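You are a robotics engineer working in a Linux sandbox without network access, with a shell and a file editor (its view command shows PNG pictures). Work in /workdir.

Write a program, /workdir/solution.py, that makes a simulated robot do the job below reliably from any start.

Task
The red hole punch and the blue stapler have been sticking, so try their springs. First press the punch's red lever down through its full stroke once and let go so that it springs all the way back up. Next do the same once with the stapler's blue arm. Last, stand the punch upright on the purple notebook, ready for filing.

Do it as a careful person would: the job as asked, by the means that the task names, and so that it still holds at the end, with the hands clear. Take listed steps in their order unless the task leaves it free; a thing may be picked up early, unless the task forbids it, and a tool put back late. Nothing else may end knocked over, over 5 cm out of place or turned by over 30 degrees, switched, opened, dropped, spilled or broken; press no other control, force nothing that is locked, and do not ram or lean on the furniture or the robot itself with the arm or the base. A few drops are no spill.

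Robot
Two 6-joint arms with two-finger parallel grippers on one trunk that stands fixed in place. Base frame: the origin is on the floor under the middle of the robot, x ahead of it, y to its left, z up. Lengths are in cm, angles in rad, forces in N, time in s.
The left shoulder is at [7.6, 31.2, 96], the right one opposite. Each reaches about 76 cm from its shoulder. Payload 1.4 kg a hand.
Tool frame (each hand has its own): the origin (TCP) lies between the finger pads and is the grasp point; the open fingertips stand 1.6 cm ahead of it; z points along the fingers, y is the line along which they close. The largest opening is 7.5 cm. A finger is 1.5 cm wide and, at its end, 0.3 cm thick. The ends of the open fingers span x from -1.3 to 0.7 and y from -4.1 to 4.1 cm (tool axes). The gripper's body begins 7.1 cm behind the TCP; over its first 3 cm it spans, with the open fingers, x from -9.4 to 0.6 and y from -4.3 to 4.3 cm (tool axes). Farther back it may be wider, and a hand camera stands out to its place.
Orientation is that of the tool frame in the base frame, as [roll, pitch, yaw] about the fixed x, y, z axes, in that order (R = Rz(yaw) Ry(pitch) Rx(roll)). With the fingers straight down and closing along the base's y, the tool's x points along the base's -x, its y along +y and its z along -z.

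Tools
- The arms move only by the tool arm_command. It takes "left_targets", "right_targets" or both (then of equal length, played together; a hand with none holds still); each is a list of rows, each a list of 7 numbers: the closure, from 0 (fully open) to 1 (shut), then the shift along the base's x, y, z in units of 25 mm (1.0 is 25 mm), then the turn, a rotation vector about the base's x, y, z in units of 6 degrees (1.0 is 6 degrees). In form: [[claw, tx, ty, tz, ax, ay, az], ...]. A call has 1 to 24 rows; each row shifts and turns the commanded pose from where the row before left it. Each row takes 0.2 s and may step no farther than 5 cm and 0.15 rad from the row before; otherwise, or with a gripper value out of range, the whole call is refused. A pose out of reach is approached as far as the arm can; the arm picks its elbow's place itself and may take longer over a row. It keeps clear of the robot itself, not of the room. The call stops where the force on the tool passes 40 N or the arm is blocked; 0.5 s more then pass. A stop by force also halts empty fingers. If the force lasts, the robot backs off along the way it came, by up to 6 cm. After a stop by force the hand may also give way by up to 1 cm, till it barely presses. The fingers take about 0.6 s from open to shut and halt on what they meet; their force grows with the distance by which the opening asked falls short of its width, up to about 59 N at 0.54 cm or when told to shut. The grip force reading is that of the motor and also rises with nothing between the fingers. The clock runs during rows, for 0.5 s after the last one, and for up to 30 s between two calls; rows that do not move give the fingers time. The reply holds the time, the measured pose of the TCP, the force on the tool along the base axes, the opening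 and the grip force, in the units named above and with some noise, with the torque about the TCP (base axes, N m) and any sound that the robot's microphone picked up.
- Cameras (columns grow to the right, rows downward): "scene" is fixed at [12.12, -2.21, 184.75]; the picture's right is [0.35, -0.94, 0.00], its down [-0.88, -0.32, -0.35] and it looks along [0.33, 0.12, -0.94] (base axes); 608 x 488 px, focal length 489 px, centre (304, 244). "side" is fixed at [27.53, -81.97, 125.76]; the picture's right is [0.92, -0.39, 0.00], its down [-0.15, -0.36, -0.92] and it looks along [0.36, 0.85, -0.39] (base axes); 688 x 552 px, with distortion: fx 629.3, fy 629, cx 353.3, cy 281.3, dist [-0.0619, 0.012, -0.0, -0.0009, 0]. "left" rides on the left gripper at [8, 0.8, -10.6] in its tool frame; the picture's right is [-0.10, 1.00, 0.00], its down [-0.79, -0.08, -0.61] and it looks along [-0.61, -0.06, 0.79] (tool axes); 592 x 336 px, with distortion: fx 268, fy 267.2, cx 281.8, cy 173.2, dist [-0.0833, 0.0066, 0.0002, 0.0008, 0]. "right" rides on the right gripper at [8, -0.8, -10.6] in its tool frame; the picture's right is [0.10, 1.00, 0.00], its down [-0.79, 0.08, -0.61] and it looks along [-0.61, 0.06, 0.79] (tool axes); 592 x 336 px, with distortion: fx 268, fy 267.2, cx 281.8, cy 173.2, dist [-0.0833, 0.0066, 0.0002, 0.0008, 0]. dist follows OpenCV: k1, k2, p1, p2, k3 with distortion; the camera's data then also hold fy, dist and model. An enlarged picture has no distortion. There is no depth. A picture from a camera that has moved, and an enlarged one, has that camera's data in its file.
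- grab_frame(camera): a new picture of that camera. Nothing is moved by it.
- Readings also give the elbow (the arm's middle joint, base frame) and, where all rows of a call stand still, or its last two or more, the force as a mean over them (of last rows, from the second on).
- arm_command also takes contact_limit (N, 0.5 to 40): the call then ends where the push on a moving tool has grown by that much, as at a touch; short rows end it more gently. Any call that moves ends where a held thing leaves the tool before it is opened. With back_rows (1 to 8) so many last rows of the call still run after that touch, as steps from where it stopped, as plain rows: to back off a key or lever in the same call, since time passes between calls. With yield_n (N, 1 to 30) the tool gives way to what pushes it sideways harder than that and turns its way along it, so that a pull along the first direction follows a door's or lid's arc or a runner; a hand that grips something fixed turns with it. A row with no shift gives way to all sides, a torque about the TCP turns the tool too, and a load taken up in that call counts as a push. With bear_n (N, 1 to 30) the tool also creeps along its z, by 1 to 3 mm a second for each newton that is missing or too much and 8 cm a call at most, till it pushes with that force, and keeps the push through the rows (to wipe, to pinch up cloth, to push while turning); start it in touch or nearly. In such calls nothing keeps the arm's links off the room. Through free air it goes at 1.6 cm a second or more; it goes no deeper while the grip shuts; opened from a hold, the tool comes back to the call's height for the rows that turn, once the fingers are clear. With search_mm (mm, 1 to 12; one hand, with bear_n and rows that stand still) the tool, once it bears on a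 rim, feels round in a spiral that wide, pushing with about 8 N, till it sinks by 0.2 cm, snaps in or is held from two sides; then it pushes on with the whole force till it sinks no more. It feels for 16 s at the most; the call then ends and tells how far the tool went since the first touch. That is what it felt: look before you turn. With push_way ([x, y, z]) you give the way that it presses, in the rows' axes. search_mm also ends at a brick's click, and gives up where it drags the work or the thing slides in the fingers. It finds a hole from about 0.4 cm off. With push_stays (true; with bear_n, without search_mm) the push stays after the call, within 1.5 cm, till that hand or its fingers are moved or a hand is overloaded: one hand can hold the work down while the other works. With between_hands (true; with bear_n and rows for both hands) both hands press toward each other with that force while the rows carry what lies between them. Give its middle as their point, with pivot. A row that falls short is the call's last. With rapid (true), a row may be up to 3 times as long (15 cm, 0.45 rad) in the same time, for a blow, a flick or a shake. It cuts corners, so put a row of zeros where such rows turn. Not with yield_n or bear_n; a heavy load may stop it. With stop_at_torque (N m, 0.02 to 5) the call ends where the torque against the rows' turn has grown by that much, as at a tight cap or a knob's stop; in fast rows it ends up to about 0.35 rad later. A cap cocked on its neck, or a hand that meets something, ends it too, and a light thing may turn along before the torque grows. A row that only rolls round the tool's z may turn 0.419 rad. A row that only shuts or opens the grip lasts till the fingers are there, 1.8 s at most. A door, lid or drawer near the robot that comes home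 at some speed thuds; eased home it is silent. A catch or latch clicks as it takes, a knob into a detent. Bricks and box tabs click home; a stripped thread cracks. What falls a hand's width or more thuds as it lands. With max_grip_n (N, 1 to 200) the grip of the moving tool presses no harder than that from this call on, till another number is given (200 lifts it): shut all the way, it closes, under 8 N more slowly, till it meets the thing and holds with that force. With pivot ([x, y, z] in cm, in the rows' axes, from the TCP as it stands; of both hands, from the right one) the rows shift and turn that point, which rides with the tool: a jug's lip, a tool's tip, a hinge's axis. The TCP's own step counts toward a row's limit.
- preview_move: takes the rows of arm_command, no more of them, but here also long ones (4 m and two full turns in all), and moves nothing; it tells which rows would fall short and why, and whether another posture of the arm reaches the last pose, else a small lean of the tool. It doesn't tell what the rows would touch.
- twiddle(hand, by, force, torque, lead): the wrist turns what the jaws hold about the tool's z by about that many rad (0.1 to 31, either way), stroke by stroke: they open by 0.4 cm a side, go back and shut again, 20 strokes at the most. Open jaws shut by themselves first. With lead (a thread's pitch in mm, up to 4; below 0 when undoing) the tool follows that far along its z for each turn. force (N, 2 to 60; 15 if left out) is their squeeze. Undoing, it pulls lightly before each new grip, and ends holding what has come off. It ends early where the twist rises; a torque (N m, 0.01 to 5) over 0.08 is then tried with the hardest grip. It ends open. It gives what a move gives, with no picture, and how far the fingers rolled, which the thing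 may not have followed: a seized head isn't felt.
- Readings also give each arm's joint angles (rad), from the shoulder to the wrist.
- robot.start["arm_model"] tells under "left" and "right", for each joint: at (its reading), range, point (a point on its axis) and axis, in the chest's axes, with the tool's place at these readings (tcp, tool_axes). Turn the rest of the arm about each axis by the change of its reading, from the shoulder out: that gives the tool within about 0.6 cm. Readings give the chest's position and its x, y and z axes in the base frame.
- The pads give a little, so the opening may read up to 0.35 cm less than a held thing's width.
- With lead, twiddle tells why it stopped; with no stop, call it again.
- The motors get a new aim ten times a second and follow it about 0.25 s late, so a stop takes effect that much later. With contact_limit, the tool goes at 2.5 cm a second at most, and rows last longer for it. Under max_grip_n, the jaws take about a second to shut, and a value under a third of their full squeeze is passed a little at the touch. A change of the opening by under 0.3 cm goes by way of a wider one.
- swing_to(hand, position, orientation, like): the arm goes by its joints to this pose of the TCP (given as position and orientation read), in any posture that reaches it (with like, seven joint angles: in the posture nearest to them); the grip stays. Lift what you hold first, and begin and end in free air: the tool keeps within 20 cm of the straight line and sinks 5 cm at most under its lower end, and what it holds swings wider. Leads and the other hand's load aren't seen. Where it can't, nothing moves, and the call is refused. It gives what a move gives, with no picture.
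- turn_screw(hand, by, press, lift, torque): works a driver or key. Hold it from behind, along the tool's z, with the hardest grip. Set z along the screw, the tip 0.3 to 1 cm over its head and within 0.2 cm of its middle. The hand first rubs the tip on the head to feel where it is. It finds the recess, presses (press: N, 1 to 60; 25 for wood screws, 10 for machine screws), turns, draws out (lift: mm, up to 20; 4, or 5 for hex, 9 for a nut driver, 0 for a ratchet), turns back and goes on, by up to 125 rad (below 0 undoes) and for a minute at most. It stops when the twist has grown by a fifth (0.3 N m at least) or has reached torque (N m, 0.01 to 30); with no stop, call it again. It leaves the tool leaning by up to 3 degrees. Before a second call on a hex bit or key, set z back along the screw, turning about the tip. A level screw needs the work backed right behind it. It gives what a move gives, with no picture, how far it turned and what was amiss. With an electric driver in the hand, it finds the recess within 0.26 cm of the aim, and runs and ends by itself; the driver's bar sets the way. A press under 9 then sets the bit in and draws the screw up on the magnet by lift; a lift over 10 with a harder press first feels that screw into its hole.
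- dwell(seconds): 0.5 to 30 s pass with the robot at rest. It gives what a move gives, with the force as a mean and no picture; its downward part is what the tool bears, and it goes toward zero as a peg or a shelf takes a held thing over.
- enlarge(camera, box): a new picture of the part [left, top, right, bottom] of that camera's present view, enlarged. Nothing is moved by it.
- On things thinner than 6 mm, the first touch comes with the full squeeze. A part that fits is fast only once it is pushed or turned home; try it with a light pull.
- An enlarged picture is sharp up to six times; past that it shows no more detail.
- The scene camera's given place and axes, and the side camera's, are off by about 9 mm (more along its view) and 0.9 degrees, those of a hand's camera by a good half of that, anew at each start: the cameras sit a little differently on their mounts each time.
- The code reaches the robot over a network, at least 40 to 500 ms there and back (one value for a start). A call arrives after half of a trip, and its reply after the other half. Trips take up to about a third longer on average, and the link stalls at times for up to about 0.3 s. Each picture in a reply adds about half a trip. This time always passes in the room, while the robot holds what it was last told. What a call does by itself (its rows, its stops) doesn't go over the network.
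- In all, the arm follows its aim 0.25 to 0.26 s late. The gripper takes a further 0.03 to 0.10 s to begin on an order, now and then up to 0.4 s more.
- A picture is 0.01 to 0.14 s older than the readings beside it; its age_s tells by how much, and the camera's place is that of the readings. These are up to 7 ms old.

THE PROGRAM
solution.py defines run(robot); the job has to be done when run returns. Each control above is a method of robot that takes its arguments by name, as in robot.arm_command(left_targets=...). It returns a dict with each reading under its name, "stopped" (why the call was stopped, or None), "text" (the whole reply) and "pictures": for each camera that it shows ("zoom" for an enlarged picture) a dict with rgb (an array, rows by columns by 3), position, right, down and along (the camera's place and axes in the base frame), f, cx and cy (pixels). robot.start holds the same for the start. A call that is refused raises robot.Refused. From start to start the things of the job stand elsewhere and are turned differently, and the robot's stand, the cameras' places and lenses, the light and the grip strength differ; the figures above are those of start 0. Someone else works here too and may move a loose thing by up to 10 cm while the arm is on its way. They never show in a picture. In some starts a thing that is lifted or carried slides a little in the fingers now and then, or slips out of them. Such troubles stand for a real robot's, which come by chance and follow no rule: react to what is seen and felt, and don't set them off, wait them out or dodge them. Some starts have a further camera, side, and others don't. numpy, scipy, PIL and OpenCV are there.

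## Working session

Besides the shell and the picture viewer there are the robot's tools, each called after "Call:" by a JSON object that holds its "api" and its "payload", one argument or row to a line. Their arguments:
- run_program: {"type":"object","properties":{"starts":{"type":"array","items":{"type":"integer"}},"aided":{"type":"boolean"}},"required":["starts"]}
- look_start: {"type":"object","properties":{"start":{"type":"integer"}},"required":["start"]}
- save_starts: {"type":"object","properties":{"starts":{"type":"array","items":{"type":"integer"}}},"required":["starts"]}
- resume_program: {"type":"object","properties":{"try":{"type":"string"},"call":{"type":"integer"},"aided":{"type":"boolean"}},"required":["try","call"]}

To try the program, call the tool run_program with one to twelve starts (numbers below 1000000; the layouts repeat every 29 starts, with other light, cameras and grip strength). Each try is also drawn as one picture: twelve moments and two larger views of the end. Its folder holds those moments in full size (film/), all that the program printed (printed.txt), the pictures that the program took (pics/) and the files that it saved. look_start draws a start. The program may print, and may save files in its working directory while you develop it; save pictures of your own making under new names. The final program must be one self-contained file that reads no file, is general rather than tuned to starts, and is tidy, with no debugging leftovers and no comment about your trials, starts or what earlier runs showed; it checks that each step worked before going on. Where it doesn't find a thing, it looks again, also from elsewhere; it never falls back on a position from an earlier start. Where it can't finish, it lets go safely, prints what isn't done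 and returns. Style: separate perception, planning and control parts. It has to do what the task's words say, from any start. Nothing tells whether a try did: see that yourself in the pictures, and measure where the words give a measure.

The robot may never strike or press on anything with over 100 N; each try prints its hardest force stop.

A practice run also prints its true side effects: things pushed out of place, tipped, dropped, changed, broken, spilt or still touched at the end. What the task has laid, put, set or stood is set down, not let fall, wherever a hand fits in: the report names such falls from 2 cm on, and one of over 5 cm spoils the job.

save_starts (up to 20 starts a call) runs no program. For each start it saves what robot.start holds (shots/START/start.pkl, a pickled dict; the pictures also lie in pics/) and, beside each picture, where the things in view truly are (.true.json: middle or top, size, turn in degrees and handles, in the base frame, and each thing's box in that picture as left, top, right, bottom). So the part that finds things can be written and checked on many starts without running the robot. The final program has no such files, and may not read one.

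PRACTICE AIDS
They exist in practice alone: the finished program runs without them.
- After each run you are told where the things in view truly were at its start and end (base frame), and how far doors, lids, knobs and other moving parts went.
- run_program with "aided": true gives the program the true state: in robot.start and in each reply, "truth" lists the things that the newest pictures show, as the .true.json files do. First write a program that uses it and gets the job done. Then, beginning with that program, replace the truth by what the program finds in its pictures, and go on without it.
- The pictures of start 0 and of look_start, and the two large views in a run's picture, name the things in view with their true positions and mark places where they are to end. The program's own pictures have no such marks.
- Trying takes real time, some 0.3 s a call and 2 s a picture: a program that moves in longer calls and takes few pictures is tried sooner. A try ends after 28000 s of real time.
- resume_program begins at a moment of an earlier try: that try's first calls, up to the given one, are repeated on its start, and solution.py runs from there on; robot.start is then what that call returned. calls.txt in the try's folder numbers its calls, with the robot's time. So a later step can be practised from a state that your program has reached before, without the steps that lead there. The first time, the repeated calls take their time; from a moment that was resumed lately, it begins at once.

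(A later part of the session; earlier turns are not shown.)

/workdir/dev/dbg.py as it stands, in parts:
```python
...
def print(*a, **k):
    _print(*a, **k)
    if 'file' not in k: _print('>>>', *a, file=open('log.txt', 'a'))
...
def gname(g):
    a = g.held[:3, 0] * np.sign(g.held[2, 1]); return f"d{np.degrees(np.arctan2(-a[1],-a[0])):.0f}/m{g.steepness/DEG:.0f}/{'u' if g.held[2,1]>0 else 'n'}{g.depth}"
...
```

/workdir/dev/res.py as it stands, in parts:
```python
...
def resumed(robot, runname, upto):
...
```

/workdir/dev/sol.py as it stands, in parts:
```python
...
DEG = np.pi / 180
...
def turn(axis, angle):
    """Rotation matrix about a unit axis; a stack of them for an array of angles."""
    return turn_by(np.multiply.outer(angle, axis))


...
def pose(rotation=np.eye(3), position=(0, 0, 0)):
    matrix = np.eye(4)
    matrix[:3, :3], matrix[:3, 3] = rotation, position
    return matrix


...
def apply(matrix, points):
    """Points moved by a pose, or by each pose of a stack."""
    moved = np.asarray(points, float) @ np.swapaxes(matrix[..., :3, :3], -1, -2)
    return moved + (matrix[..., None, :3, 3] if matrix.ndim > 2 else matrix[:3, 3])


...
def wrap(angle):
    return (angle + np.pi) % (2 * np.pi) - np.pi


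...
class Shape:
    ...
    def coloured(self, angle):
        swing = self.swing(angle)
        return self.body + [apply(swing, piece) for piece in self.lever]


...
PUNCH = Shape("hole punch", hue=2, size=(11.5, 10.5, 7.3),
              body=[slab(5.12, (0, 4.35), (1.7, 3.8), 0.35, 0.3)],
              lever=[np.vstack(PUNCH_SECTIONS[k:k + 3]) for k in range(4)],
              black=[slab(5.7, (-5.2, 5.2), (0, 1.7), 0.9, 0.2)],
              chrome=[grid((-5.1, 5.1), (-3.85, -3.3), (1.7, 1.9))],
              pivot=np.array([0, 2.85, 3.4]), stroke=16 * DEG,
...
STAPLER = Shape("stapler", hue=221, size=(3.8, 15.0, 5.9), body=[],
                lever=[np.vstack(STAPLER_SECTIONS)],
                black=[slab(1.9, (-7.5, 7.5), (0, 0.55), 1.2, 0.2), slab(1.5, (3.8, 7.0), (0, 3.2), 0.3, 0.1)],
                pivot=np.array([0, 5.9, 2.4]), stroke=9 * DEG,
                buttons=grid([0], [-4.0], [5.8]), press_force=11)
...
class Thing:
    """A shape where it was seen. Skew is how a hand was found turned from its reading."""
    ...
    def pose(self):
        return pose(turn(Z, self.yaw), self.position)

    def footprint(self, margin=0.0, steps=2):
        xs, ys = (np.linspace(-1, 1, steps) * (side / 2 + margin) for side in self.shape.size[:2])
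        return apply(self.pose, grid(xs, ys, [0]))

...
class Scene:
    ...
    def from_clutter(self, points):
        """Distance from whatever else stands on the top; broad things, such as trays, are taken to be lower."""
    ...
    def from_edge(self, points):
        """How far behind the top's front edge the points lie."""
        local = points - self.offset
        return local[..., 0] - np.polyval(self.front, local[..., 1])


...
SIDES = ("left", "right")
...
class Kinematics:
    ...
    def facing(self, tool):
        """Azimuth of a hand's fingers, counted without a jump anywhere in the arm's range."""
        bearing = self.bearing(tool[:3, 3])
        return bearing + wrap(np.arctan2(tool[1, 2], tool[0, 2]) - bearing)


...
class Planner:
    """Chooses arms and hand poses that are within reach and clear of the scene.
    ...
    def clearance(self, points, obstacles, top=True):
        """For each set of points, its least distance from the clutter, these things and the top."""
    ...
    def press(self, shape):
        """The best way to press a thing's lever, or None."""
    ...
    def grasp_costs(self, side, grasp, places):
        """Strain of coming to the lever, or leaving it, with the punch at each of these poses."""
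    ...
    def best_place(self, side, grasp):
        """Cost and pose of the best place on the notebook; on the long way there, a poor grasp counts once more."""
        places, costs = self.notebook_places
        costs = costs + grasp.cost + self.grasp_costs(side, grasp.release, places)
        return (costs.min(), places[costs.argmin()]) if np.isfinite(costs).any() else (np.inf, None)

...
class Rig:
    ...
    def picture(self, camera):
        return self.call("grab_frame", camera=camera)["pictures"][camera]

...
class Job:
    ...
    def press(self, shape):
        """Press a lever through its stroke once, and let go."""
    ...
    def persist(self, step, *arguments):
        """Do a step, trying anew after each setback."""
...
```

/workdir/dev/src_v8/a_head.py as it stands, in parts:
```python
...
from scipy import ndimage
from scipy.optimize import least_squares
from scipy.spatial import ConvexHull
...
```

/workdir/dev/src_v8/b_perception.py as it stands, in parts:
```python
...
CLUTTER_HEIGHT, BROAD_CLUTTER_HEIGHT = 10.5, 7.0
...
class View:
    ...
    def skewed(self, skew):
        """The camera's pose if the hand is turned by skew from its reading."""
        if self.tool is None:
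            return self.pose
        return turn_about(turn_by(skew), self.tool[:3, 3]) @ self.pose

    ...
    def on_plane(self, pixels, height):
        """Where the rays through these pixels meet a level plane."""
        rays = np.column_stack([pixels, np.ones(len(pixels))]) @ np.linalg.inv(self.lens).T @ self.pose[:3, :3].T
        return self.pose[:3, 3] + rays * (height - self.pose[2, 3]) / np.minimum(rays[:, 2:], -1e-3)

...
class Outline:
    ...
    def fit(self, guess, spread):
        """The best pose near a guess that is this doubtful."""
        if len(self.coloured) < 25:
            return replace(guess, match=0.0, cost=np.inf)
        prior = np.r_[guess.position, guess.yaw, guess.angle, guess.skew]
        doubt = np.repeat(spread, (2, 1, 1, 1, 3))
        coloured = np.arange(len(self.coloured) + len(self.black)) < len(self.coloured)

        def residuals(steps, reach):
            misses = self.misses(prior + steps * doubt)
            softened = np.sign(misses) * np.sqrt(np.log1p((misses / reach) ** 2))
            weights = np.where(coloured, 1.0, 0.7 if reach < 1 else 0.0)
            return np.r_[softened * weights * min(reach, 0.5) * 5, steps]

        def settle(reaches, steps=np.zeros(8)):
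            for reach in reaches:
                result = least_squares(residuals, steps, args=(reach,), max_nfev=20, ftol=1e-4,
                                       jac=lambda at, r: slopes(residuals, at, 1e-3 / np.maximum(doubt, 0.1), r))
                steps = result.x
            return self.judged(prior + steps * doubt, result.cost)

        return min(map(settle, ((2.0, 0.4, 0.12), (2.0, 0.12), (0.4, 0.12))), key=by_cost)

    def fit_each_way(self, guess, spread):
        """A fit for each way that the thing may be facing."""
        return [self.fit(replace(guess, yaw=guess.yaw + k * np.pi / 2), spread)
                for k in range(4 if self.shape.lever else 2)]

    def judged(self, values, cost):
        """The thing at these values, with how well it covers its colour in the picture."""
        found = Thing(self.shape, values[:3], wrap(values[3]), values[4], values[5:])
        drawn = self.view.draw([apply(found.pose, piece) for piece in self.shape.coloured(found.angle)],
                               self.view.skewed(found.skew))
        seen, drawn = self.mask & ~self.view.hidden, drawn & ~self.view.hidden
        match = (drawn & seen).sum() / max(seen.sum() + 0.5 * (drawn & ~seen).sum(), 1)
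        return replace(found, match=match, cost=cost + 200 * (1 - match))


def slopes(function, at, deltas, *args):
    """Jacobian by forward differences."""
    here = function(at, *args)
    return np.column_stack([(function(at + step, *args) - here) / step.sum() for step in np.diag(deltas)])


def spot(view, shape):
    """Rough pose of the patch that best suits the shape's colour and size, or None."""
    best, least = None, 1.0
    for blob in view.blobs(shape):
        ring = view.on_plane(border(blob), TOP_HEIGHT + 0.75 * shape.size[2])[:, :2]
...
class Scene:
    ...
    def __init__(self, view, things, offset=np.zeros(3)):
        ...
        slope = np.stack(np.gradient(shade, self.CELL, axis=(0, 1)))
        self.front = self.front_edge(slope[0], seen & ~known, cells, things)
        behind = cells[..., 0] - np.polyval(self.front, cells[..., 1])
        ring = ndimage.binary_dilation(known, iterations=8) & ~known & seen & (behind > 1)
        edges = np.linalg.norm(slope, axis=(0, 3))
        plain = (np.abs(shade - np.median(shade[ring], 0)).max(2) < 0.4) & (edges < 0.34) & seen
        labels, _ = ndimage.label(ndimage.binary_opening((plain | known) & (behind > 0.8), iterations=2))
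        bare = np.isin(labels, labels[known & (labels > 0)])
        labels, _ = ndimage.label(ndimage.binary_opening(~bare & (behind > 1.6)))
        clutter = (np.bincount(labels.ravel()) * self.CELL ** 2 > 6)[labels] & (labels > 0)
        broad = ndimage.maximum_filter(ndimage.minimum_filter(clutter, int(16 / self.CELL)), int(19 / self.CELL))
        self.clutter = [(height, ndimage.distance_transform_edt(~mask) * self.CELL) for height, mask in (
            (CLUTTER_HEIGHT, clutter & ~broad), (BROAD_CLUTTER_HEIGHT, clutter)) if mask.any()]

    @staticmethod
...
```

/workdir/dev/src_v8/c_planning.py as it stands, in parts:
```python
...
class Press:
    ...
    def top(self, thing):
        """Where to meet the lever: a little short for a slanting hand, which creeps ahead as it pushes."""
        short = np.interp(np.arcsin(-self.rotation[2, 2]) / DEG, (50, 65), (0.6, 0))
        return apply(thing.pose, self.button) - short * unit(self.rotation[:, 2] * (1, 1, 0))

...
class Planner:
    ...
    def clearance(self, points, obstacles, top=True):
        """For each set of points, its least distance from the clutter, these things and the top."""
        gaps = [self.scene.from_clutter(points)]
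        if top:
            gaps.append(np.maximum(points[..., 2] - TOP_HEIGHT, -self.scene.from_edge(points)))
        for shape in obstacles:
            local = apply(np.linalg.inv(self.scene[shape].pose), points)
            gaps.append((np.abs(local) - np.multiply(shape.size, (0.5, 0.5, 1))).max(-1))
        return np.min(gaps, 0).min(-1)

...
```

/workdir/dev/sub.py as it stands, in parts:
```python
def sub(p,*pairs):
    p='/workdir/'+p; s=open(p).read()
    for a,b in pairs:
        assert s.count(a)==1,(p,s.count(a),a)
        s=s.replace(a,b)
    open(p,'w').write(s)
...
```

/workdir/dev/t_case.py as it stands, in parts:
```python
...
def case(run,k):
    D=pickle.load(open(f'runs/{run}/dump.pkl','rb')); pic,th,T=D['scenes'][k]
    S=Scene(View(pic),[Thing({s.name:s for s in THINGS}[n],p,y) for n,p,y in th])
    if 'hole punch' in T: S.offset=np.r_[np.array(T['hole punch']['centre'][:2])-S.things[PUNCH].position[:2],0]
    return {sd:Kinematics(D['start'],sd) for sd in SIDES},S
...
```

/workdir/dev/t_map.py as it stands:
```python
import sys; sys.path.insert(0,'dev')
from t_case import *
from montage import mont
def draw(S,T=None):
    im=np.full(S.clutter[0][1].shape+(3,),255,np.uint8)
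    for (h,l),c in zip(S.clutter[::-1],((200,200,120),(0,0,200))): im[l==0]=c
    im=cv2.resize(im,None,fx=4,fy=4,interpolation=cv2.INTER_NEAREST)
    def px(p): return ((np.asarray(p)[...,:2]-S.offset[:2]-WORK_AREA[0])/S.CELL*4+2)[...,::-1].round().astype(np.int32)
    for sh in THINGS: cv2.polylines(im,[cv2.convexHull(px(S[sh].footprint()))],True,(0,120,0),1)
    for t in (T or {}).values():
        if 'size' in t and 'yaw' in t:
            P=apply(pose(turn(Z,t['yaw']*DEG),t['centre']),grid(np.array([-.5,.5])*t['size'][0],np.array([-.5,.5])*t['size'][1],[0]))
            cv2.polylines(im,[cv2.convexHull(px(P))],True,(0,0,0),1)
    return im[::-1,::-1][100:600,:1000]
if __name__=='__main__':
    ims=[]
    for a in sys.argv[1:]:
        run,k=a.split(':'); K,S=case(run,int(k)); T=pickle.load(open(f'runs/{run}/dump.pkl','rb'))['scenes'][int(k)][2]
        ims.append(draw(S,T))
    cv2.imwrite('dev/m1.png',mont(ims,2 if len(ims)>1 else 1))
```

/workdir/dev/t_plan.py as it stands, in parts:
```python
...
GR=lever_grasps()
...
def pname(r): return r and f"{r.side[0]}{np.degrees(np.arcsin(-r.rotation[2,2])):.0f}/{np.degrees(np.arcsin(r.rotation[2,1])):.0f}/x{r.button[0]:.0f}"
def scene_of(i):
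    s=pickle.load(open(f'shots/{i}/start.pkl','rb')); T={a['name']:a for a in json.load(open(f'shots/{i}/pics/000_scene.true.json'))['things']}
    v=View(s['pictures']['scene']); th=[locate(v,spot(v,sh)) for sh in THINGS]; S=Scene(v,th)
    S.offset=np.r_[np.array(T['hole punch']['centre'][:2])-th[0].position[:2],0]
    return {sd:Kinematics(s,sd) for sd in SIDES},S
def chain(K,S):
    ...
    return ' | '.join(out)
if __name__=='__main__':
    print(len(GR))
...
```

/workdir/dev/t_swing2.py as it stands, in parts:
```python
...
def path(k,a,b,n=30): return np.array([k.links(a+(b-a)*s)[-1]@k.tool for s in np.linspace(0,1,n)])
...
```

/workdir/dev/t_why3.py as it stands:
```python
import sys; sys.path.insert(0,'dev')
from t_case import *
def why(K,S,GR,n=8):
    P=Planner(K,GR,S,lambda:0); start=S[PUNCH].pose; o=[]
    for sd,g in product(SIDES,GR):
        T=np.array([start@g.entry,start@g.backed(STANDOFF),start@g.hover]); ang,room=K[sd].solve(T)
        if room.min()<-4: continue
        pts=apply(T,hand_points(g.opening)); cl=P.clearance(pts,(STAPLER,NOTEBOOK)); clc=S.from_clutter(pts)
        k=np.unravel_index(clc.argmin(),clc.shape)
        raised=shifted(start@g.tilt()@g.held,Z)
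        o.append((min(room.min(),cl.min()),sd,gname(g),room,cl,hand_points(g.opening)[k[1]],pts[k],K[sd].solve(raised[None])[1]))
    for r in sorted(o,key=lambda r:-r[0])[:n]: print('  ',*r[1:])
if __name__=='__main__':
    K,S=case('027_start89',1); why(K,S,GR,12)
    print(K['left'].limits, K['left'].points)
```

View /workdir/dev/m1.png

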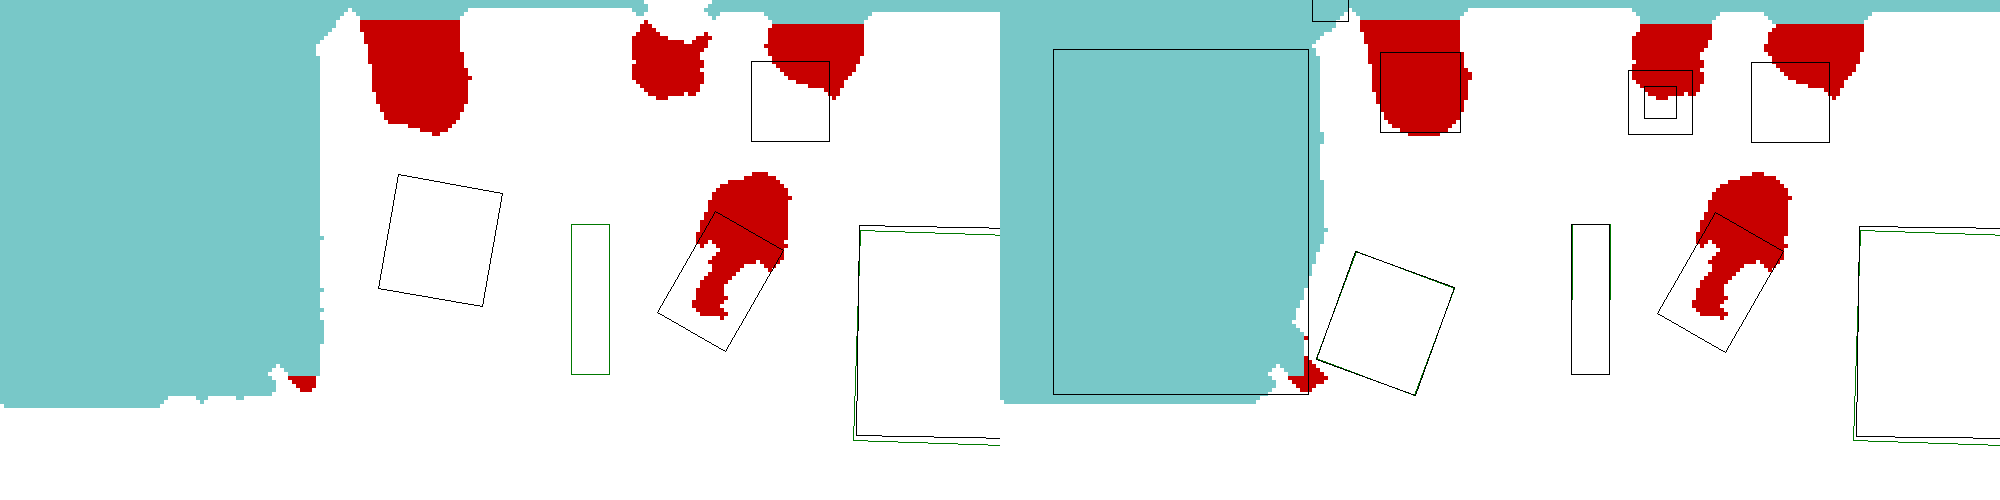

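```bash
cd /workdir && cat dev/sub.py dev/build.sh && python3 - <<'EOF'
import sys; sys.path.insert(0,'dev')
from sub import *
sub('src/b_perception.py',
('''    def fit_each_way(self, guess, spread):
        """A fit for each way that the thing may be facing."""
        return [self.fit(replace(guess, yaw=guess.yaw + k * np.pi / 2), spread)
                for k in range(4 if self.shape.lever else 2)]

    def judged(self, values, cost):
        """The thing at these values, with how well it covers its colour in the picture."""
        found = Thing(self.shape, values[:3], wrap(values[3]), values[4], values[5:])
        drawn = self.view.draw([apply(found.pose, piece) for piece in self.shape.coloured(found.angle)],
                               self.view.skewed(found.skew))
        seen, drawn = self.mask & ~self.view.hidden, drawn & ~self.view.hidden
''','''    def fit_each_way(self, guess, spread):
        """A fit for each way that the thing may be facing, and from two places: as guessed, and as it appears."""
        guesses = [replace(guess, yaw=guess.yaw + k * np.pi / 2) for k in range(4 if self.shape.lever else 2)]
        return [self.fit(each, spread) for each in guesses + [self.centred(guess)]]

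    def patches(self, thing):
        """Where the thing's colour is seen, and where it would be with the thing in this pose."""
        pieces = [apply(thing.pose, piece) for piece in self.shape.coloured(thing.angle)]
        return self.mask & ~self.view.hidden, self.view.draw(pieces, self.view.skewed(thing.skew)) & ~self.view.hidden

    def centred(self, guess):
        """The guess, shifted till the middle of its colour is where the picture has it."""
        for _ in range(2):
            patches = self.patches(guess)
            if all(patch.any() for patch in patches):
                middles = np.array([ndimage.center_of_mass(patch)[::-1] for patch in patches])
                seen, drawn = self.view.on_plane(middles, guess.position[2] + 0.75 * self.shape.size[2])
                guess = replace(guess, position=guess.position + seen - drawn)
        return guess

    def judged(self, values, cost):
        """The thing at these values, with how well it covers its colour in the picture."""
        found = Thing(self.shape, values[:3], wrap(values[3]), values[4], values[5:])
        seen, drawn = self.patches(found)
'''),
('''        labels, _ = ndimage.label(ndimage.binary_opening(~bare & (behind > 1.6)))
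        clutter = (np.bincount(labels.ravel()) * self.CELL ** 2 > 6)[labels] & (labels > 0)
        broad = ndimage.maximum_filter(ndimage.minimum_filter(clutter, int(16 / self.CELL)), int(19 / self.CELL))
        self.clutter = [(height, ndimage.distance_transform_edt(~mask) * self.CELL) for height, mask in (
            (CLUTTER_HEIGHT, clutter & ~broad), (BROAD_CLUTTER_HEIGHT, clutter)) if mask.any()]
''','''        clutter = self.without_specks(ndimage.binary_opening(~bare & (behind > 1.6)), 6)
        broad = ndimage.maximum_filter(ndimage.minimum_filter(clutter, int(16 / self.CELL)), int(19 / self.CELL))
        fringe = ndimage.maximum_filter(broad, int(7 / self.CELL))
        slim = ndimage.binary_propagation(clutter & ~fringe, mask=clutter & ~broad)
        self.clutter = [(height, ndimage.distance_transform_edt(~mask) * self.CELL)
                        for height, mask in ((CLUTTER_HEIGHT, slim), (BROAD_CLUTTER_HEIGHT, clutter)) if mask.any()]

    def without_specks(self, mask, area):
        labels, _ = ndimage.label(mask)
        return mask & (np.bincount(labels.ravel()) * self.CELL ** 2 > area)[labels]
'''))
EOF
sh dev/build.sh && python3 dev/t_map.py 037_start253:0 037_start253:3 && python3 - <<'EOF'
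import sys; sys.path.insert(0,'dev')
from t_why3 import *
K,S=case('037_start253',3)
P=Planner(K,GR,S,lambda:0); start=S[PUNCH].pose
picks=[(g.cost+P.grasp_costs(sd,g,start[None])[0],sd,g) for sd,g in product(SIDES,GR)]
for c,sd,g in sorted((p for p in picks if p[0]<np.inf),key=lambda p:p[0]): print(c,sd,gname(g),P.best_place(sd,g)[0])
print(chain(K,S))
EOF
```

```text
def sub(p,*pairs):
    p='/workdir/'+p; s=open(p).read()
    for a,b in pairs:
        assert s.count(a)==1,(p,s.count(a),a)
        s=s.replace(a,b)
    open(p,'w').write(s)
def between(p,a,b,new):
    p='/workdir/'+p; s=open(p).read(); i=s.index(a); j=s.index(b,i) if b else len(s)
    open(p,'w').write(s[:i]+new+s[j:])
#!/bin/sh
cd /workdir; cat src/*.py > dev/sol.py; cp dev/sol.py solution.py; for f in "$@"; do cat $f >> solution.py; done
NONE
```

Call:
{"api": "save_starts", "payload": {
  "starts": [15,16,17,18,19,20,21]
}}

```text
shots/15: start.pkl, pics/000_scene.true.json, pics/000_right.true.json, pics/000_left.true.json, pics/000_side.true.json
shots/16: start.pkl, pics/000_scene.true.json, pics/000_right.true.json, pics/000_left.true.json, pics/000_side.true.json
shots/17: start.pkl, pics/000_scene.true.json, pics/000_right.true.json, pics/000_left.true.json, pics/000_side.true.json
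shots/18: start.pkl, pics/000_scene.true.json, pics/000_right.true.json, pics/000_left.true.json, pics/000_side.true.json
shots/19: start.pkl, pics/000_scene.true.json, pics/000_right.true.json, pics/000_left.true.json, pics/000_side.true.json
shots/20: start.pkl, pics/000_scene.true.json, pics/000_right.true.json, pics/000_left.true.json, pics/000_side.true.json
shots/21: start.pkl, pics/000_scene.true.json, pics/000_right.true.json, pics/000_left.true.json, pics/000_side.true.json
```

```bash
cd /workdir && python3 - <<'EOF'
import sys; sys.path.insert(0,'dev')
from sub import *
sub('src/b_perception.py',
('''        """A fit for each way that the thing may be facing, and from two places: as guessed, and as it appears."""
        guesses = [replace(guess, yaw=guess.yaw + k * np.pi / 2) for k in range(4 if self.shape.lever else 2)]
        return [self.fit(each, spread) for each in guesses + [self.centred(guess)]]
''','''        """A fit for each way that the thing may be facing."""
        return [self.fit(replace(guess, yaw=guess.yaw + k * np.pi / 2), spread)
                for k in range(4 if self.shape.lever else 2)]
'''),
('''        def settle(reaches, steps=np.zeros(8)):
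            for reach in reaches:
''','''        def settle(start, *reaches):
            steps = np.r_[start.position - guess.position, np.zeros(5)] / doubt
            for reach in reaches:
'''),
('''        return min(map(settle, ((2.0, 0.4, 0.12), (2.0, 0.12), (0.4, 0.12))), key=by_cost)
''','''        return min(settle(guess, 2.0, 0.4, 0.12), settle(guess, 2.0, 0.12), settle(guess, 0.4, 0.12),
                   settle(self.centred(guess), 2.0, 0.4, 0.12), key=by_cost)
'''))
EOF
sh dev/build.sh; python3 dev/t_253.py 2>&1 | awk '$4+0>-0.5 || $4=="["' | cut -c1-170 | grep -v "room \[ *-"
```

```text
[56.6 30.5 80. ] 159.4222489703408 [-0.8 -0.7  0. ]
left d44/m0/n2.2 room [ 1.3 -4.  -5.7] cl [0.  0.  5.5] [-9.   5.  -7.1] [60.6 44.9 84.2] [-24.  66.  60.  47.   9.  -2.]
left d44/m10/n2.2 room [ 3.   1.8 -1.9] cl [0.  0.  6.8] [-9.   5.  -7.1] [60.2 45.3 85.8] [-23.  61.  64.  45.  19.   1.]
left d44/m20/n2.2 room [4.8 3.2 0.5] cl [0.  0.  6.9] [-5.8  5.  -7.1] [56.9 44.2 86.9] [-22.  56.  65.  46.  30.   4.]
left d44/m35/n2.2 room [5.2 4.2 2.2] cl [0.  0.4 5.5] [-2.5  5.9 -5.9] [54.1 42.4 86.8] [-19.  53.  66.  48.  45.   7.]
left d44/m35/n1.3 room [5.1 4.  1.7] cl [0.  1.  6.1] [ 0.7  5.6 -5.9] [50.8 41.7 86.9] [-20.  52.  65.  49.  45.   6.]
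left d44/m45/n2.2 room [4.8 4.1 2.1] cl [0.  1.  6.4] [-1.9  6.  -4.6] [53.9 41.  87. ] [-16.  51.  64.  50.  56.  10.]
left d44/m45/n1.3 room [4.8 3.9 1.7] cl [0.  1.7 7.1] [-1.3  4.9 -3.4] [53.7 40.2 86.9] [-17.  51.  64.  52.  56.   9.]
left d44/m55/n1.3 room [4.2 3.3 1.2] cl [0.  2.3 8. ] [-2.2  5.  -2.1] [55.  39.4 86.9] [-13.  51.  60.  55.  66.  12.]
left d59/m0/n2.2 room [2.5 1.3 1.3] cl [0.  0.  4.9] [-9.   5.  -7.1] [57.6 46.1 84.2] [-25.  53. 101. -41.  16.  56.]
left d59/m10/n2.2 room [3.8 3.  3. ] cl [0.  0.  6.2] [-9.   5.  -7.1] [57.1 46.4 85.7] [-24.  47.  98. -12.  24.  37.]
left d59/m20/n2.2 room [5.5 4.7 4.7] cl [0.  0.  6.6] [-5.8  5.  -7.1] [54.1 44.5 86.7] [-23.  43.  95.   4.  33.  30.]
left d59/m35/n2.2 room [8.1 7.7 7.5] cl [0.  0.1 5.1] [-2.5  5.9 -5.9] [51.8 42.  86.5] [-19.  41.  90.  20.  49.  26.]
left d59/m35/n1.3 room [8.  7.6 7.4] cl [0.  0.7 5.7] [-4.4  5.1 -4.6] [53.6 42.7 87. ] [-20.  40.  90.  21.  48.  25.]
left d59/m45/n2.2 room [9.5 8.8 6.8] cl [0.  0.7 6. ] [-1.9  6.  -4.6] [52.  40.7 86.7] [-16.  41.  84.  28.  59.  26.]
left d59/m45/n1.3 room [9.7 8.6 6.5] cl [0.  1.4 6.7] [-1.3  4.9 -3.4] [52.  39.7 86.7] [-17.  40.  85.  29.  59.  25.]
left d59/m55/n1.3 room [8.  7.2 5.1] cl [0.  2.  7.6] [-2.2  5.  -2.1] [53.5 39.4 86.8] [-13.  41.  78.  38.  69.  27.]
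left d75/m35/n2.2 room [9.4 8.7 8.4] cl [0.  0.1 4.6] [-5.8  5.9 -5.9] [51.5 43.8 86.8] [-19.  33. 107.  -3.  56.  43.]
left d75/m35/n1.3 room [9.3 8.6 8.3] cl [0.  0.6 5.2] [-4.4  5.1 -4.6] [51.2 42.4 86.7] [-20.  32. 109.  -3.  55.  42.]
left d75/m45/n2.2 room [11.  10.6 10.3] cl [0.  0.6 5.6] [-5.2  5.4 -3.4] [53.2 42.  86.6] [-16.  33. 100.  10.  65.  42.]
left d75/m45/n1.3 room [10.9 10.5 10.1] cl [0.  1.2 6.2] [-1.3  4.9 -3.4] [50.4 39.1 86.4] [-17.  32. 102.  10.  65.  41.]
left d75/m55/n1.3 room [11.3  9.9  7.9] cl [0.  1.7 7.2] [-3.7  5.  -2.1] [52.7 40.3 86.9] [-13.  34.  93.  23.  74.  41.]
left d90/m35/u2.2 room [ 0.5  0.1 -0.1] cl [0.  0.9 4.2] [ 0.7 -3.  -3.4] [51.  36.7 86.2] [  -5.   26.  133.  -33.   76. -115.]
left d90/m35/u1.3 room [ 0.4  0.  -0.2] cl [0.  1.1 4.7] [ 0.7 -2.7 -2.1] [51.3 36.7 86. ] [  -6.   24.  135.  -34.   76. -116.]
left d90/m35/n2.2 room [9.7 8.1 8.1] cl [0.  0.9 4.2] [-7.   5.4 -4.6] [51.  43.6 86.4] [-17.  29. 119. -21.  67.  57.]
left d90/m35/n1.3 room [9.4 7.8 7.9] cl [0.  1.1 4.7] [-7.   5.1 -4.6] [50.3 43.7 86.9] [-18.  27. 121. -21.  66.  57.]
left d90/m45/u2.2 room [0.4 0.2 0.1] cl [0.  0.8 5.2] [ 0.7 -3.6 -3.4] [51.  36.7 86.6] [  -3.   24.  125.  -15.   82. -116.]
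left d90/m45/u1.3 room [0.3 0.1 0. ] cl [0.  1.4 5.8] [ 0.7 -3.1 -2.1] [51.3 36.6 86.3] [  -4.   22.  127.  -15.   82. -116.]
left d90/m45/n2.2 room [10.8  9.8 10.2] cl [0.  0.8 5.2] [-3.2  5.4 -3.4] [50.8 39.7 85.9] [-14.  29. 111.  -4.  74.  56.]
left d90/m45/n1.3 room [10.8  9.6 10. ] cl [0.  1.4 5.8] [-5.2  4.9 -3.4] [50.8 41.6 87. ] [-15.  27. 113.  -4.  74.  56.]
left d90/m55/u1.3 room [0.5 0.5 0.4] cl [0.  1.7 6.8] [ 0.7 -3.8 -2.1] [51.3 36.5 86.7] [  -1.   24.  116.    3.   88. -115.]
left d90/m55/n1.3 room [10.8 11.  10. ] cl [0.  1.7 6.8] [-3.7  5.  -2.1] [51.4 39.7 86.7] [-12.  29. 103.  12.  81.  56.]
left d105/m35/n2.2 room [7.9 5.8 5.6] cl [0.  1.8 4.3] [-3.2  4.8 -3.4] [50.1 39.  85.6] [-12.  26. 130. -37.  84.  62.]
left d105/m35/n1.3 room [7.5 5.5 5.3] cl [0.  2.5 4.7] [-3.7  3.9 -2.1] [50.7 39.2 86. ] [-12.  25. 132. -37.  84.  62.]
left d105/m45/n2.2 room [9.3 7.6 7.8] cl [0.  1.7 4.7] [-3.2  5.4 -3.4] [49.9 38.9 86.2] [ -9.  25. 122. -19.  91.  61.]
left d105/m45/n1.3 room [8.9 7.3 7.5] cl [0.  2.3 5.4] [-3.7  4.4 -2.1] [50.6 39.1 86.6] [ -9.  23. 124. -19.  91.  61.]
left d105/m55/n1.3 room [10.1  9.6  9.8] cl [0.  2.3 6. ] [-2.2  5.  -2.1] [50.4 37.7 86.6] [ -7.  24. 114.  -2.  97.  60.]
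left d121/m35/n2.2 room [6.6 4.6 4.1] cl [0.  2.6 5.2] [-3.7  3.  -2.1] [51.1 38.3 86.9] [ -6.  27. 135. -50. 103.  65.]
left d121/m35/n1.3 room [6.4 4.2 3.8] cl [0.  3.4 6.1] [-2.6  2.7 -0.9] [51.6 37.5 86.2] [ -5.  26. 138. -51. 103.  65.]
left d121/m45/n2.2 room [8.1 6.3 6.3] cl [0.  2.8 5.1] [-3.7  4.8 -2.1] [50.4 38.7 86.5] [ -3.  25. 128. -32. 109.  63.]
left d121/m45/n1.3 room [7.7 5.9 6. ] cl [0.  3.4 6. ] [-2.6  3.2 -0.9] [51.5 37.4 86.6] [ -3.  23. 131. -33. 109.  63.]
left d121/m55/n1.3 room [9.5 8.2 8.6] cl [0.  3.4 5.9] [-2.6  3.8 -0.9] [51.6 37.3 86.9] [ -1.  23. 121. -14. 115.  63.]
left d136/m35/n2.2 room [4.3 4.1 3.8] cl [0.  2.4 6.1] [-2.6  2.8 -0.9] [51.6 37.4 86.2] [  1.  32. 137. -63. 123.  64.]
left d136/m35/n1.3 room [4.1 4.1 3.6] cl [0.  3.1 6.1] [-2.6  2.6 -0.9] [50.9 36.9 86.4] [  2.  31. 139. -64. 123.  64.]
left d136/m45/n2.2 room [7.4 5.9 5.7] cl [0.  3.  6.2] [-2.6  3.4 -0.9] [51.6 37.3 86.5] [  3.  29. 131. -46. 128.  62.]
left d136/m45/n1.3 room [7.2 5.6 5.5] cl [0.  3.1 7.1] [-2.6  3.  -0.9] [50.9 36.8 86.8] [  4.  27. 134. -46. 128.  63.]
left d136/m55/n2.2 room [7.9 6.9 6.3] cl [0.  3.6 4.9] [-2.6  3.8 -0.9] [51.8 37.1 87. ] [  5.  28. 123. -27. 133.  62.]
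left d136/m55/n1.3 room [7.8 6.8 6.2] cl [0.  3.8 5.8] [-1.6  4.2  0.4] [51.6 37.  85.6] [  5.  26. 125. -28. 133.  62.]
[[-148.  173.]
 [ -88.  118.]
 [   2.  175.]
 [ -88.   88.]
 [   2.  178.]
 [-118.  118.]]
Traceback (most recent call last):
  File "/workdir/dev/t_253.py", line 13, in <module>
    import matplotlib; matplotlib.use('Agg')
    ^^^^^^^^^^^^^^^^^
ModuleNotFoundError: No module named 'matplotlib'
```

View /workdir/dev/m1.png

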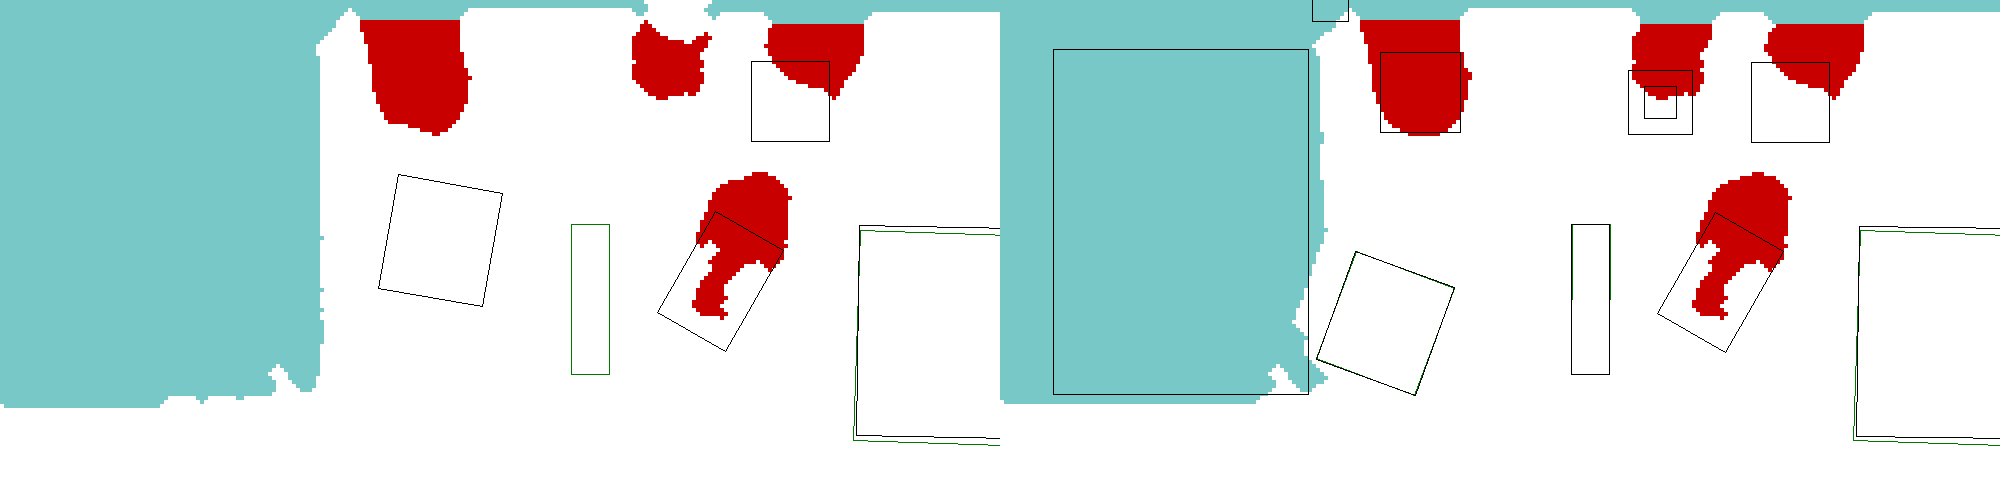

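```bash
cd /workdir && cat > dev/t_mc2.py <<'EOF'
"""coverage under random moves of the punch, as the other person makes them"""
import sys; sys.path.insert(0,'dev')
from t_plan import *
from multiprocessing import Pool
def cases(i,n=14):
    K,S=scene_of(i); p=S.things[PUNCH]; rng=np.random.default_rng(i); k=0
    while k<n:
        d,a,y=rng.uniform(3,10),rng.uniform(0,360),rng.uniform(-10,10)
        S.things[PUNCH]=replace(p,position=p.position+d*turn(Z,a*DEG)@X,yaw=p.yaw+y*DEG); P=Planner(K,GR,S,lambda:0); q=S[PUNCH]
        if P.clearance(q.footprint(steps=8)[None],(STAPLER,),top=False)[0]<0.3 or S.from_edge(q.footprint()).min()<0: continue
        k+=1; yield K,S,P,q
def one(i):
    o=[]
    for k,(K,S,P,q) in enumerate(cases(i)):
        o.append(f'{i}.{k} {q.position[:2]} b{wrap(q.yaw+np.pi/2)/DEG:.0f} {pname(P.press(PUNCH))} {chain(K,S)}')
    return '\n'.join(o)
if __name__=='__main__':
    for s in Pool(2).imap(one,list(map(int,sys.argv[1:])) or range(1,22)): print(s,flush=True)
EOF
time timeout 570 python3 dev/t_mc2.py > dev/mc2.txt; wc -l dev/mc2.txt; grep -i "none" dev/mc2.txt
```

```text
238 dev/mc2.txt
real	9m30.019s
user	0m1.962s
sys	0m0.844s
```

```bash
cd /workdir && pkill -f t_mc2; timeout 500 python3 dev/t_mc2.py 18 19 20 21 > dev/mc2b.txt; grep -i none dev/mc2b.txt; cat dev/mc2.txt dev/mc2b.txt | awk -F'|' '{print NF}' | sort | uniq -c; grep "^21\." dev/mc2b.txt; cat dev/mc2.txt | awk -F'|' 'NF>2'
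```

```text
    255 1
     39 2
21.0 [58.1 19.8] b-95 l65/0/x0 l d59/m20/n2.2 ->NB b-100 h16
21.1 [62.3 22.3] b-90 l60/0/x0 l d59/m10/u2.2 ->NB b-90 h16
21.2 [57.7 27.8] b-109 l65/0/x0 l d90/m55/u1.75 ->[53.7 23.8] b-60 h10 | l d29/m0/n2.2 ->NB b-80 h16
21.3 [60.1 25.8] b-94 l65/0/x0 l d90/m35/u2.2 ->[54.1 21.8] b-60 h8 | l d29/m0/n2.2 ->NB b-80 h16
21.4 [58.2 28.1] b-106 l65/0/x0 l d90/m35/u2.2 ->[54.2 22.1] b-60 h8 | l d29/m0/n2.2 ->NB b-80 h16
21.5 [58.7 22.9] b-102 l65/0/x0 l d90/m35/n2.2 ->NB b-100 h16
21.6 [66.9 28.9] b-97 l55/0/x2 l d90/m35/u2.2 ->[54.9 22.9] b-60 h14 | l d29/m0/n2.2 ->NB b-80 h16
21.7 [67.2 19.7] b-104 l55/-35/x0 l d90/m35/n2.2 ->NB b-100 h16
21.8 [67.9 25.2] b-108 l55/35/x0 l d90/m35/u2.2 ->[53.9 23.2] b-60 h14 | l d29/m0/n2.2 ->NB b-80 h16
21.9 [60.9 20.9] b-94 l60/0/x0 l d90/m35/n2.2 ->NB b-100 h16
21.10 [64.6 30.9] b-94 l55/0/x0 l d90/m35/u2.2 ->[54.6 22.9] b-60 h16 | l d29/m0/n2.2 ->NB b-80 h16
21.11 [59.8 19. ] b-97 l60/0/x0 l d29/m35/n2.2 ->NB b-80 h16
21.12 [55.8 29.1] b-104 l70/0/x0 l d90/m35/u2.2 ->[53.8 23.1] b-60 h8 | l d29/m0/n2.2 ->NB b-80 h16
21.13 [57.9 26.2] b-96 l65/0/x0 l d90/m35/n2.2 ->NB b-100 h16
```

```bash
cd /workdir && cat dev/res.py; ls dev/x*.py; cat dev/x7.py; grep -n "scene" runs/037_start253/calls.txt | head; sed -n 90,98p runs/037_start253/calls.txt | cut -c1-200
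python3 - <<'EOF'
import sys; sys.path.insert(0,'dev')
from sub import *
sub('src/b_perception.py',
('''        self.clutter = [(height, ndimage.distance_transform_edt(~mask) * self.CELL)
                        for height, mask in ((CLUTTER_HEIGHT, slim), (BROAD_CLUTTER_HEIGHT, clutter)) if mask.any()]

    def without_specks(self, mask, area):
        labels, _ = ndimage.label(mask)
        return mask & (np.bincount(labels.ravel()) * self.CELL ** 2 > area)[labels]
''','''        self.clutter = [(height, self.CELL * (edt(~mask) - edt(mask)))
                        for height, mask in ((CLUTTER_HEIGHT, slim), (BROAD_CLUTTER_HEIGHT, clutter)) if mask.any()]
'''),
('''        clutter = self.without_specks(ndimage.binary_opening(~bare & (behind > 1.6)), 6)
''','''        labels, _ = ndimage.label(ndimage.binary_opening(~bare & (behind > 1.6)))
        clutter = (np.bincount(labels.ravel()) * self.CELL ** 2 > 6)[labels] & (labels > 0)
'''))
s=open('src/b_perception.py').read().replace('ndimage.distance_transform_edt(','edt('); open('src/b_perception.py','w').write(s)
sub('src/a_head.py',('from scipy.optimize','from scipy.ndimage import distance_transform_edt as edt\nfrom scipy.optimize'))
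EOF
sh dev/build.sh; python3 - <<'EOF'
import sys; sys.path.insert(0,'dev')
from t_why3 import *
K,S=case('037_start253',3); why(K,S,GR,14)
EOF
```

```text
# ---- resume harness
import re as _re
def resumed(robot, runname, upto):
    D = pickle.load(open(f'/workdir/runs/{runname}/dump.pkl', 'rb'))
    now = dict(robot.start); merged = {**D['start'], **now, 'pictures': D['start']['pictures']}
    class Proxy:
        start = merged
        def __getattr__(self, k): return getattr(robot, k)
    px = Proxy(); px.start = D['start']; job = Job(px); job.rig.readings.update({k: v for k, v in now.items()})
    _D['n'] = upto; _D['start'] = D['start']; _D['truth'].update({t['name']: t for t in now.get('truth', [])})
    for n, c, sd, kw, r, st in D['moves']:
        if n > upto: break
        arm = job.arms[sd]
        job.rig.readings.update({f'{sd}_{k}': v for k, v in r.items()})
        if c == 'swing_to': arm.command = pose(Rotation.from_euler('xyz', kw['orientation']).as_matrix(), kw['position'])
        else:
            for row in np.array(kw[sd + '_targets']):
                arm.command = pose(Rotation.from_rotvec(row[4:] * ROW_TURN).as_matrix() @ arm.command[:3, :3], arm.command[:3, 3] + row[1:4] * 2.5); arm.closure = row[0]
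        if st: arm.command = arm.pose
    return job
def run(robot):
    try: experiment(robot)
    except Exception as e: log(traceback.format_exc()); _print("CRASH", repr(e))
    finally: _D.pop('pic', None); pickle.dump(_D, open('dump.pkl', 'wb'))
dev/x1.py
dev/x2.py
dev/x3.py
dev/x4.py
dev/x5.py
dev/x6.py
dev/x7.py
dev/x8.py

# ---- skip presses; first move must be an askew one
Job.press = lambda *a: None
_tr0 = Planner.transfer; _first = [True]
def _transfer(self, nearer=False):
    if not _first[0]: return _tr0(self, nearer)
    _first[0] = False; fwr = self.first_with_route
    self.first_with_route = lambda opts: fwr([o for o in opts if o[0] < np.inf and o[2].lays_askew(o[3])])
    self.grasps = [g for g in self.grasps if not g.wedged or FILTER(g)]
    gc = self.grasp_costs; start = self.scene[PUNCH].pose
    self.grasp_costs = lambda sd, g, pl: gc(sd, g, pl) + (np.inf if len(pl) == 1 and not g.wedged and np.allclose(pl[0], start) else 0)
    return _tr0(self, nearer)
Planner.transfer = _transfer
FILTER = lambda g: True
90 116.8 s enlarge
   left d136/m45/n1.3 [7.2 5.6 5.5] [-0.2  3.1  7.1] [-2.6  3.  -0.9] [50.9 36.8 86.8] [8.5]
   left d90/m35/u1.3 [ 0.4  0.  -0.2] [-0.4  1.1  4.7] [ 0.7 -2.7 -2.1] [51.3 36.7 86. ] [0.6]
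   left d90/m45/u1.75 [0.4 0.2 0.1] [-0.4  1.1  5.5] [ 0.7 -4.6 -2.1] [50.8 37.1 85.2] [0.6]
   left d90/m45/u1.3 [0.3 0.1 0. ] [-0.4  1.4  5.8] [ 0.7 -3.1 -2.1] [51.3 36.6 86.3] [0.6]
   left d90/m55/u1.75 [0.5 0.5 0.5] [-0.4  1.4  6.6] [ 0.7 -5.  -2.1] [50.9 36.9 85.8] [0.8]
   left d90/m55/u1.3 [0.5 0.5 0.4] [-0.4  1.7  6.8] [ 0.7 -4.6 -0.9] [51.4 36.8 85.2] [0.8]
   left d136/m35/n1.3 [4.1 4.1 3.6] [-0.4  3.1  6.1] [-2.6  2.6 -0.9] [50.9 36.9 86.4] [6.9]
   left d136/m45/n1.75 [7.3 5.7 5.6] [-0.4  3.1  6.8] [-2.6  4.  -0.9] [50.7 37.4 86. ] [8.6]
   left d136/m55/n1.75 [7.9 6.8 6.3] [-0.4  3.7  5.3] [-2.6  4.6 -0.9] [50.8 37.3 86.5] [7.7]
   left d136/m55/n1.3 [7.8 6.8 6.2] [-0.4  3.8  5.8] [-1.6  4.2  0.4] [51.6 37.  85.6] [7.7]
   left d136/m55/n2.2 [7.9 6.9 6.3] [-0.5  3.6  4.9] [-2.6  4.6 -0.9] [51.2 37.5 86.5] [7.8]
   left d44/m55/n1.3 [4.2 3.3 1.2] [-0.5  2.3  8. ] [ 0.7  5.  -2.1] [52.4 38.3 86.5] [1.2]
   left d90/m35/u2.2 [ 0.5  0.1 -0.1] [-0.6  0.9  4.2] [ 0.7 -3.  -3.4] [51.  36.7 86.2] [0.6]
   left d90/m35/u1.75 [ 0.4  0.1 -0.1] [-0.6  1.1  4.4] [ 0.7 -4.1 -2.1] [51.1 37.1 84.8] [0.6]
```

```bash
cd /workdir && python3 - <<'EOF'
import sys; sys.path.insert(0,'dev')
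from sub import *
sub('src/c_planning.py',
('''        """For each set of points, its least distance from the clutter, these things and the top."""
        gaps = [self.scene.from_clutter(points)]
''','''        """For each set of points, its least distance from the clutter, these things and the top.

        The clutter's outline takes in its shadows, so just entering that counts as a tight fit.
        """
        outside = self.scene.from_clutter(points)
        gaps = [np.maximum(outside, (outside + 1.6) / 3)]
'''))
EOF
sh dev/build.sh; python3 - <<'EOF'
import sys; sys.path.insert(0,'dev')
from t_why3 import *
K,S=case('037_start253',3)
P=Planner(K,GR,S,lambda:0); start=S[PUNCH].pose
picks=[(g.cost+P.grasp_costs(sd,g,start[None])[0],sd,g) for sd,g in product(SIDES,GR)]
for c,sd,g in sorted((p for p in picks if p[0]<np.inf),key=lambda p:p[0]): print(c,sd,gname(g),P.best_place(sd,g)[0])
print(chain(K,S))
EOF
sed -n 74,82p runs/037_start253/calls.txt; cat dev/x6.py
```

```text
27.361094403956063 left d44/m55/n1.3 9.021831495181846
29.482560586747464 left d121/m55/n1.75 13.965696591294963
30.2425 left d136/m35/n1.3 30.835613189205308
30.284651060017637 left d121/m55/n1.3 15.167532914285552
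30.3425 left d136/m45/n1.75 30.517115850763545
30.54271319313786 left d136/m55/n2.2 30.236393638501415
31.107653661292435 left d136/m45/n1.3 31.835613189205308
31.3425 left d136/m55/n1.75 31.517115850763545
32.2425 left d136/m55/n1.3 32.835613189205304
l d121/m55/n1.75 ->NB b-170 h16
74 93.9 s arm_command
75 93.9 s grab_frame
76 95.7 s arm_command
77 96.5 s swing_to
78 98.2 s swing_to
79 98.2 s grab_frame
80 98.4 s enlarge
81 102.5 s grab_frame
82 102.7 s enlarge
CASE = ('027_start94', 13)
def experiment(robot):
    job = resumed(robot, *CASE[:2]); a = job.arms['left']; home = a.pose; back = unit(home[:3, 2] * (-1, -1, 0))
    for shift in (0, 0.8, 1.6):
        if shift:
            a.move(shifted(home, 2 * Z + shift * back), within=.5); a.touch(apply(home, FINGERTIP) + shift * back - 0.6 * Z)
        log('TRY', shift); start = a.tip
        try:
            for _ in a.bear_down(4, 17):
                log('   tip', a.tip - start, 'lag', np.linalg.norm(gap(a.pose, a.command)[0]).round(1), (np.linalg.norm(gap(a.pose, a.command)[1]) / DEG).round(1))
                if np.linalg.norm((a.tip - start)[:2]) > 2: break
        except Setback as e: log(e)
        a.steer([shifted(home, 4 * Z)], pace=2.0)
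```

```bash
cd /workdir && cat > dev/x9.py <<'EOF'

CASE = ('037_start253', 78)
def experiment(robot):
    job = resumed(robot, *CASE); job.offsets = [np.array([-0.52, -0.68, 0])]
    job.persist(job.shelve); print('Done')
EOF
sh dev/build.sh dev/dbg.py dev/res.py dev/x9.py
```

```text
(no output)
```

Call:
{"api": "resume_program", "payload": {
  "try": "037_start253",
  "call": 78,
  "aided": true
}}

```text
start 253: the program ran to its end; ended at 361 s after 141 calls; force stops 0; side effects: hole punch tipped; hole punch was dropped, not set down; hole punch was let fall 8 cm into its place; picture: runs/039_start253/film.png
truly, at the start (base frame, cm): hole punch lever middle [65.0, 26.0, 85.8], turned to -0.0 degrees (shut 0.0, open 16.0); stapler arm middle [59.1, 10.0, 84.1], turned to -0.0 degrees (shut 0.0, open 9.0); hole punch middle [64.8, 25.0, 81.9], turned 170.0 degrees; notebook middle [55.7, -24.5, 80.6], turned 89.0 degrees; sponge middle [58.7, -40.0, 81.6]; mug middle [60.7, -3.0, 84.7], turned 150.0 degrees; spray bottle middle [76.7, -38.0, 93.5], turned -90.0 degrees; spray bottle trigger middle [76.7, -34.3, 102.5], turned to -0.0 degrees (shut 0.0, open 20.0); tumbler middle [78.7, -10.0, 84.6], turned 0.0 degrees
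truly, at the end (base frame, cm): hole punch lever middle [50.7, 19.8, 80.7], turned to -0.0 degrees (shut 0.0, open 16.0); stapler arm middle [59.1, 10.0, 84.1], turned to -0.0 degrees (shut 0.0, open 9.0); hole punch middle [51.5, 22.4, 83.7], turned 162.0 degrees; notebook middle [55.7, -24.5, 80.6], turned 89.0 degrees; mug middle [60.7, -3.0, 84.7], turned 150.0 degrees; stapler middle [59.0, 10.0, 81.6], turned 0.0 degrees; lid middle [78.7, 3.0, 101.0], turned -90.0 degrees; water bottle middle [78.7, 3.0, 90.6], turned -90.0 degrees
truly, parts that move: hole punch lever turns from 0 (shut) to 16 (open) degrees: -0 at the start, -0 to 16 on the way, -0 at the end; stapler arm turns from 0 (shut) to 9 (open) degrees: -0 at the start, -0 to 9 on the way, -0 at the end; spray bottle trigger turns from 0 (shut) to 20 (open) degrees: -0 at the start, -0 to -0 on the way, -0 at the end; top sideboard drawer slides from 0 (shut) to 308 (open) mm: 0 at the start, 0 to 0 on the way, 0 at the end
Trying again: the left arm stopped: stopped in row 8 (left hand): the held thing left the tool; the commanded pose is now the measured one
Trying again: the right hand did not get where it was sent
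Trying again: the hole punch does not stand as it did
Trying again: the hole punch is not to be seen where it was
Trying again: the hole punch is not to be seen where it was
CRASH GiveUp('the hole punch is not to be seen where it was')
```

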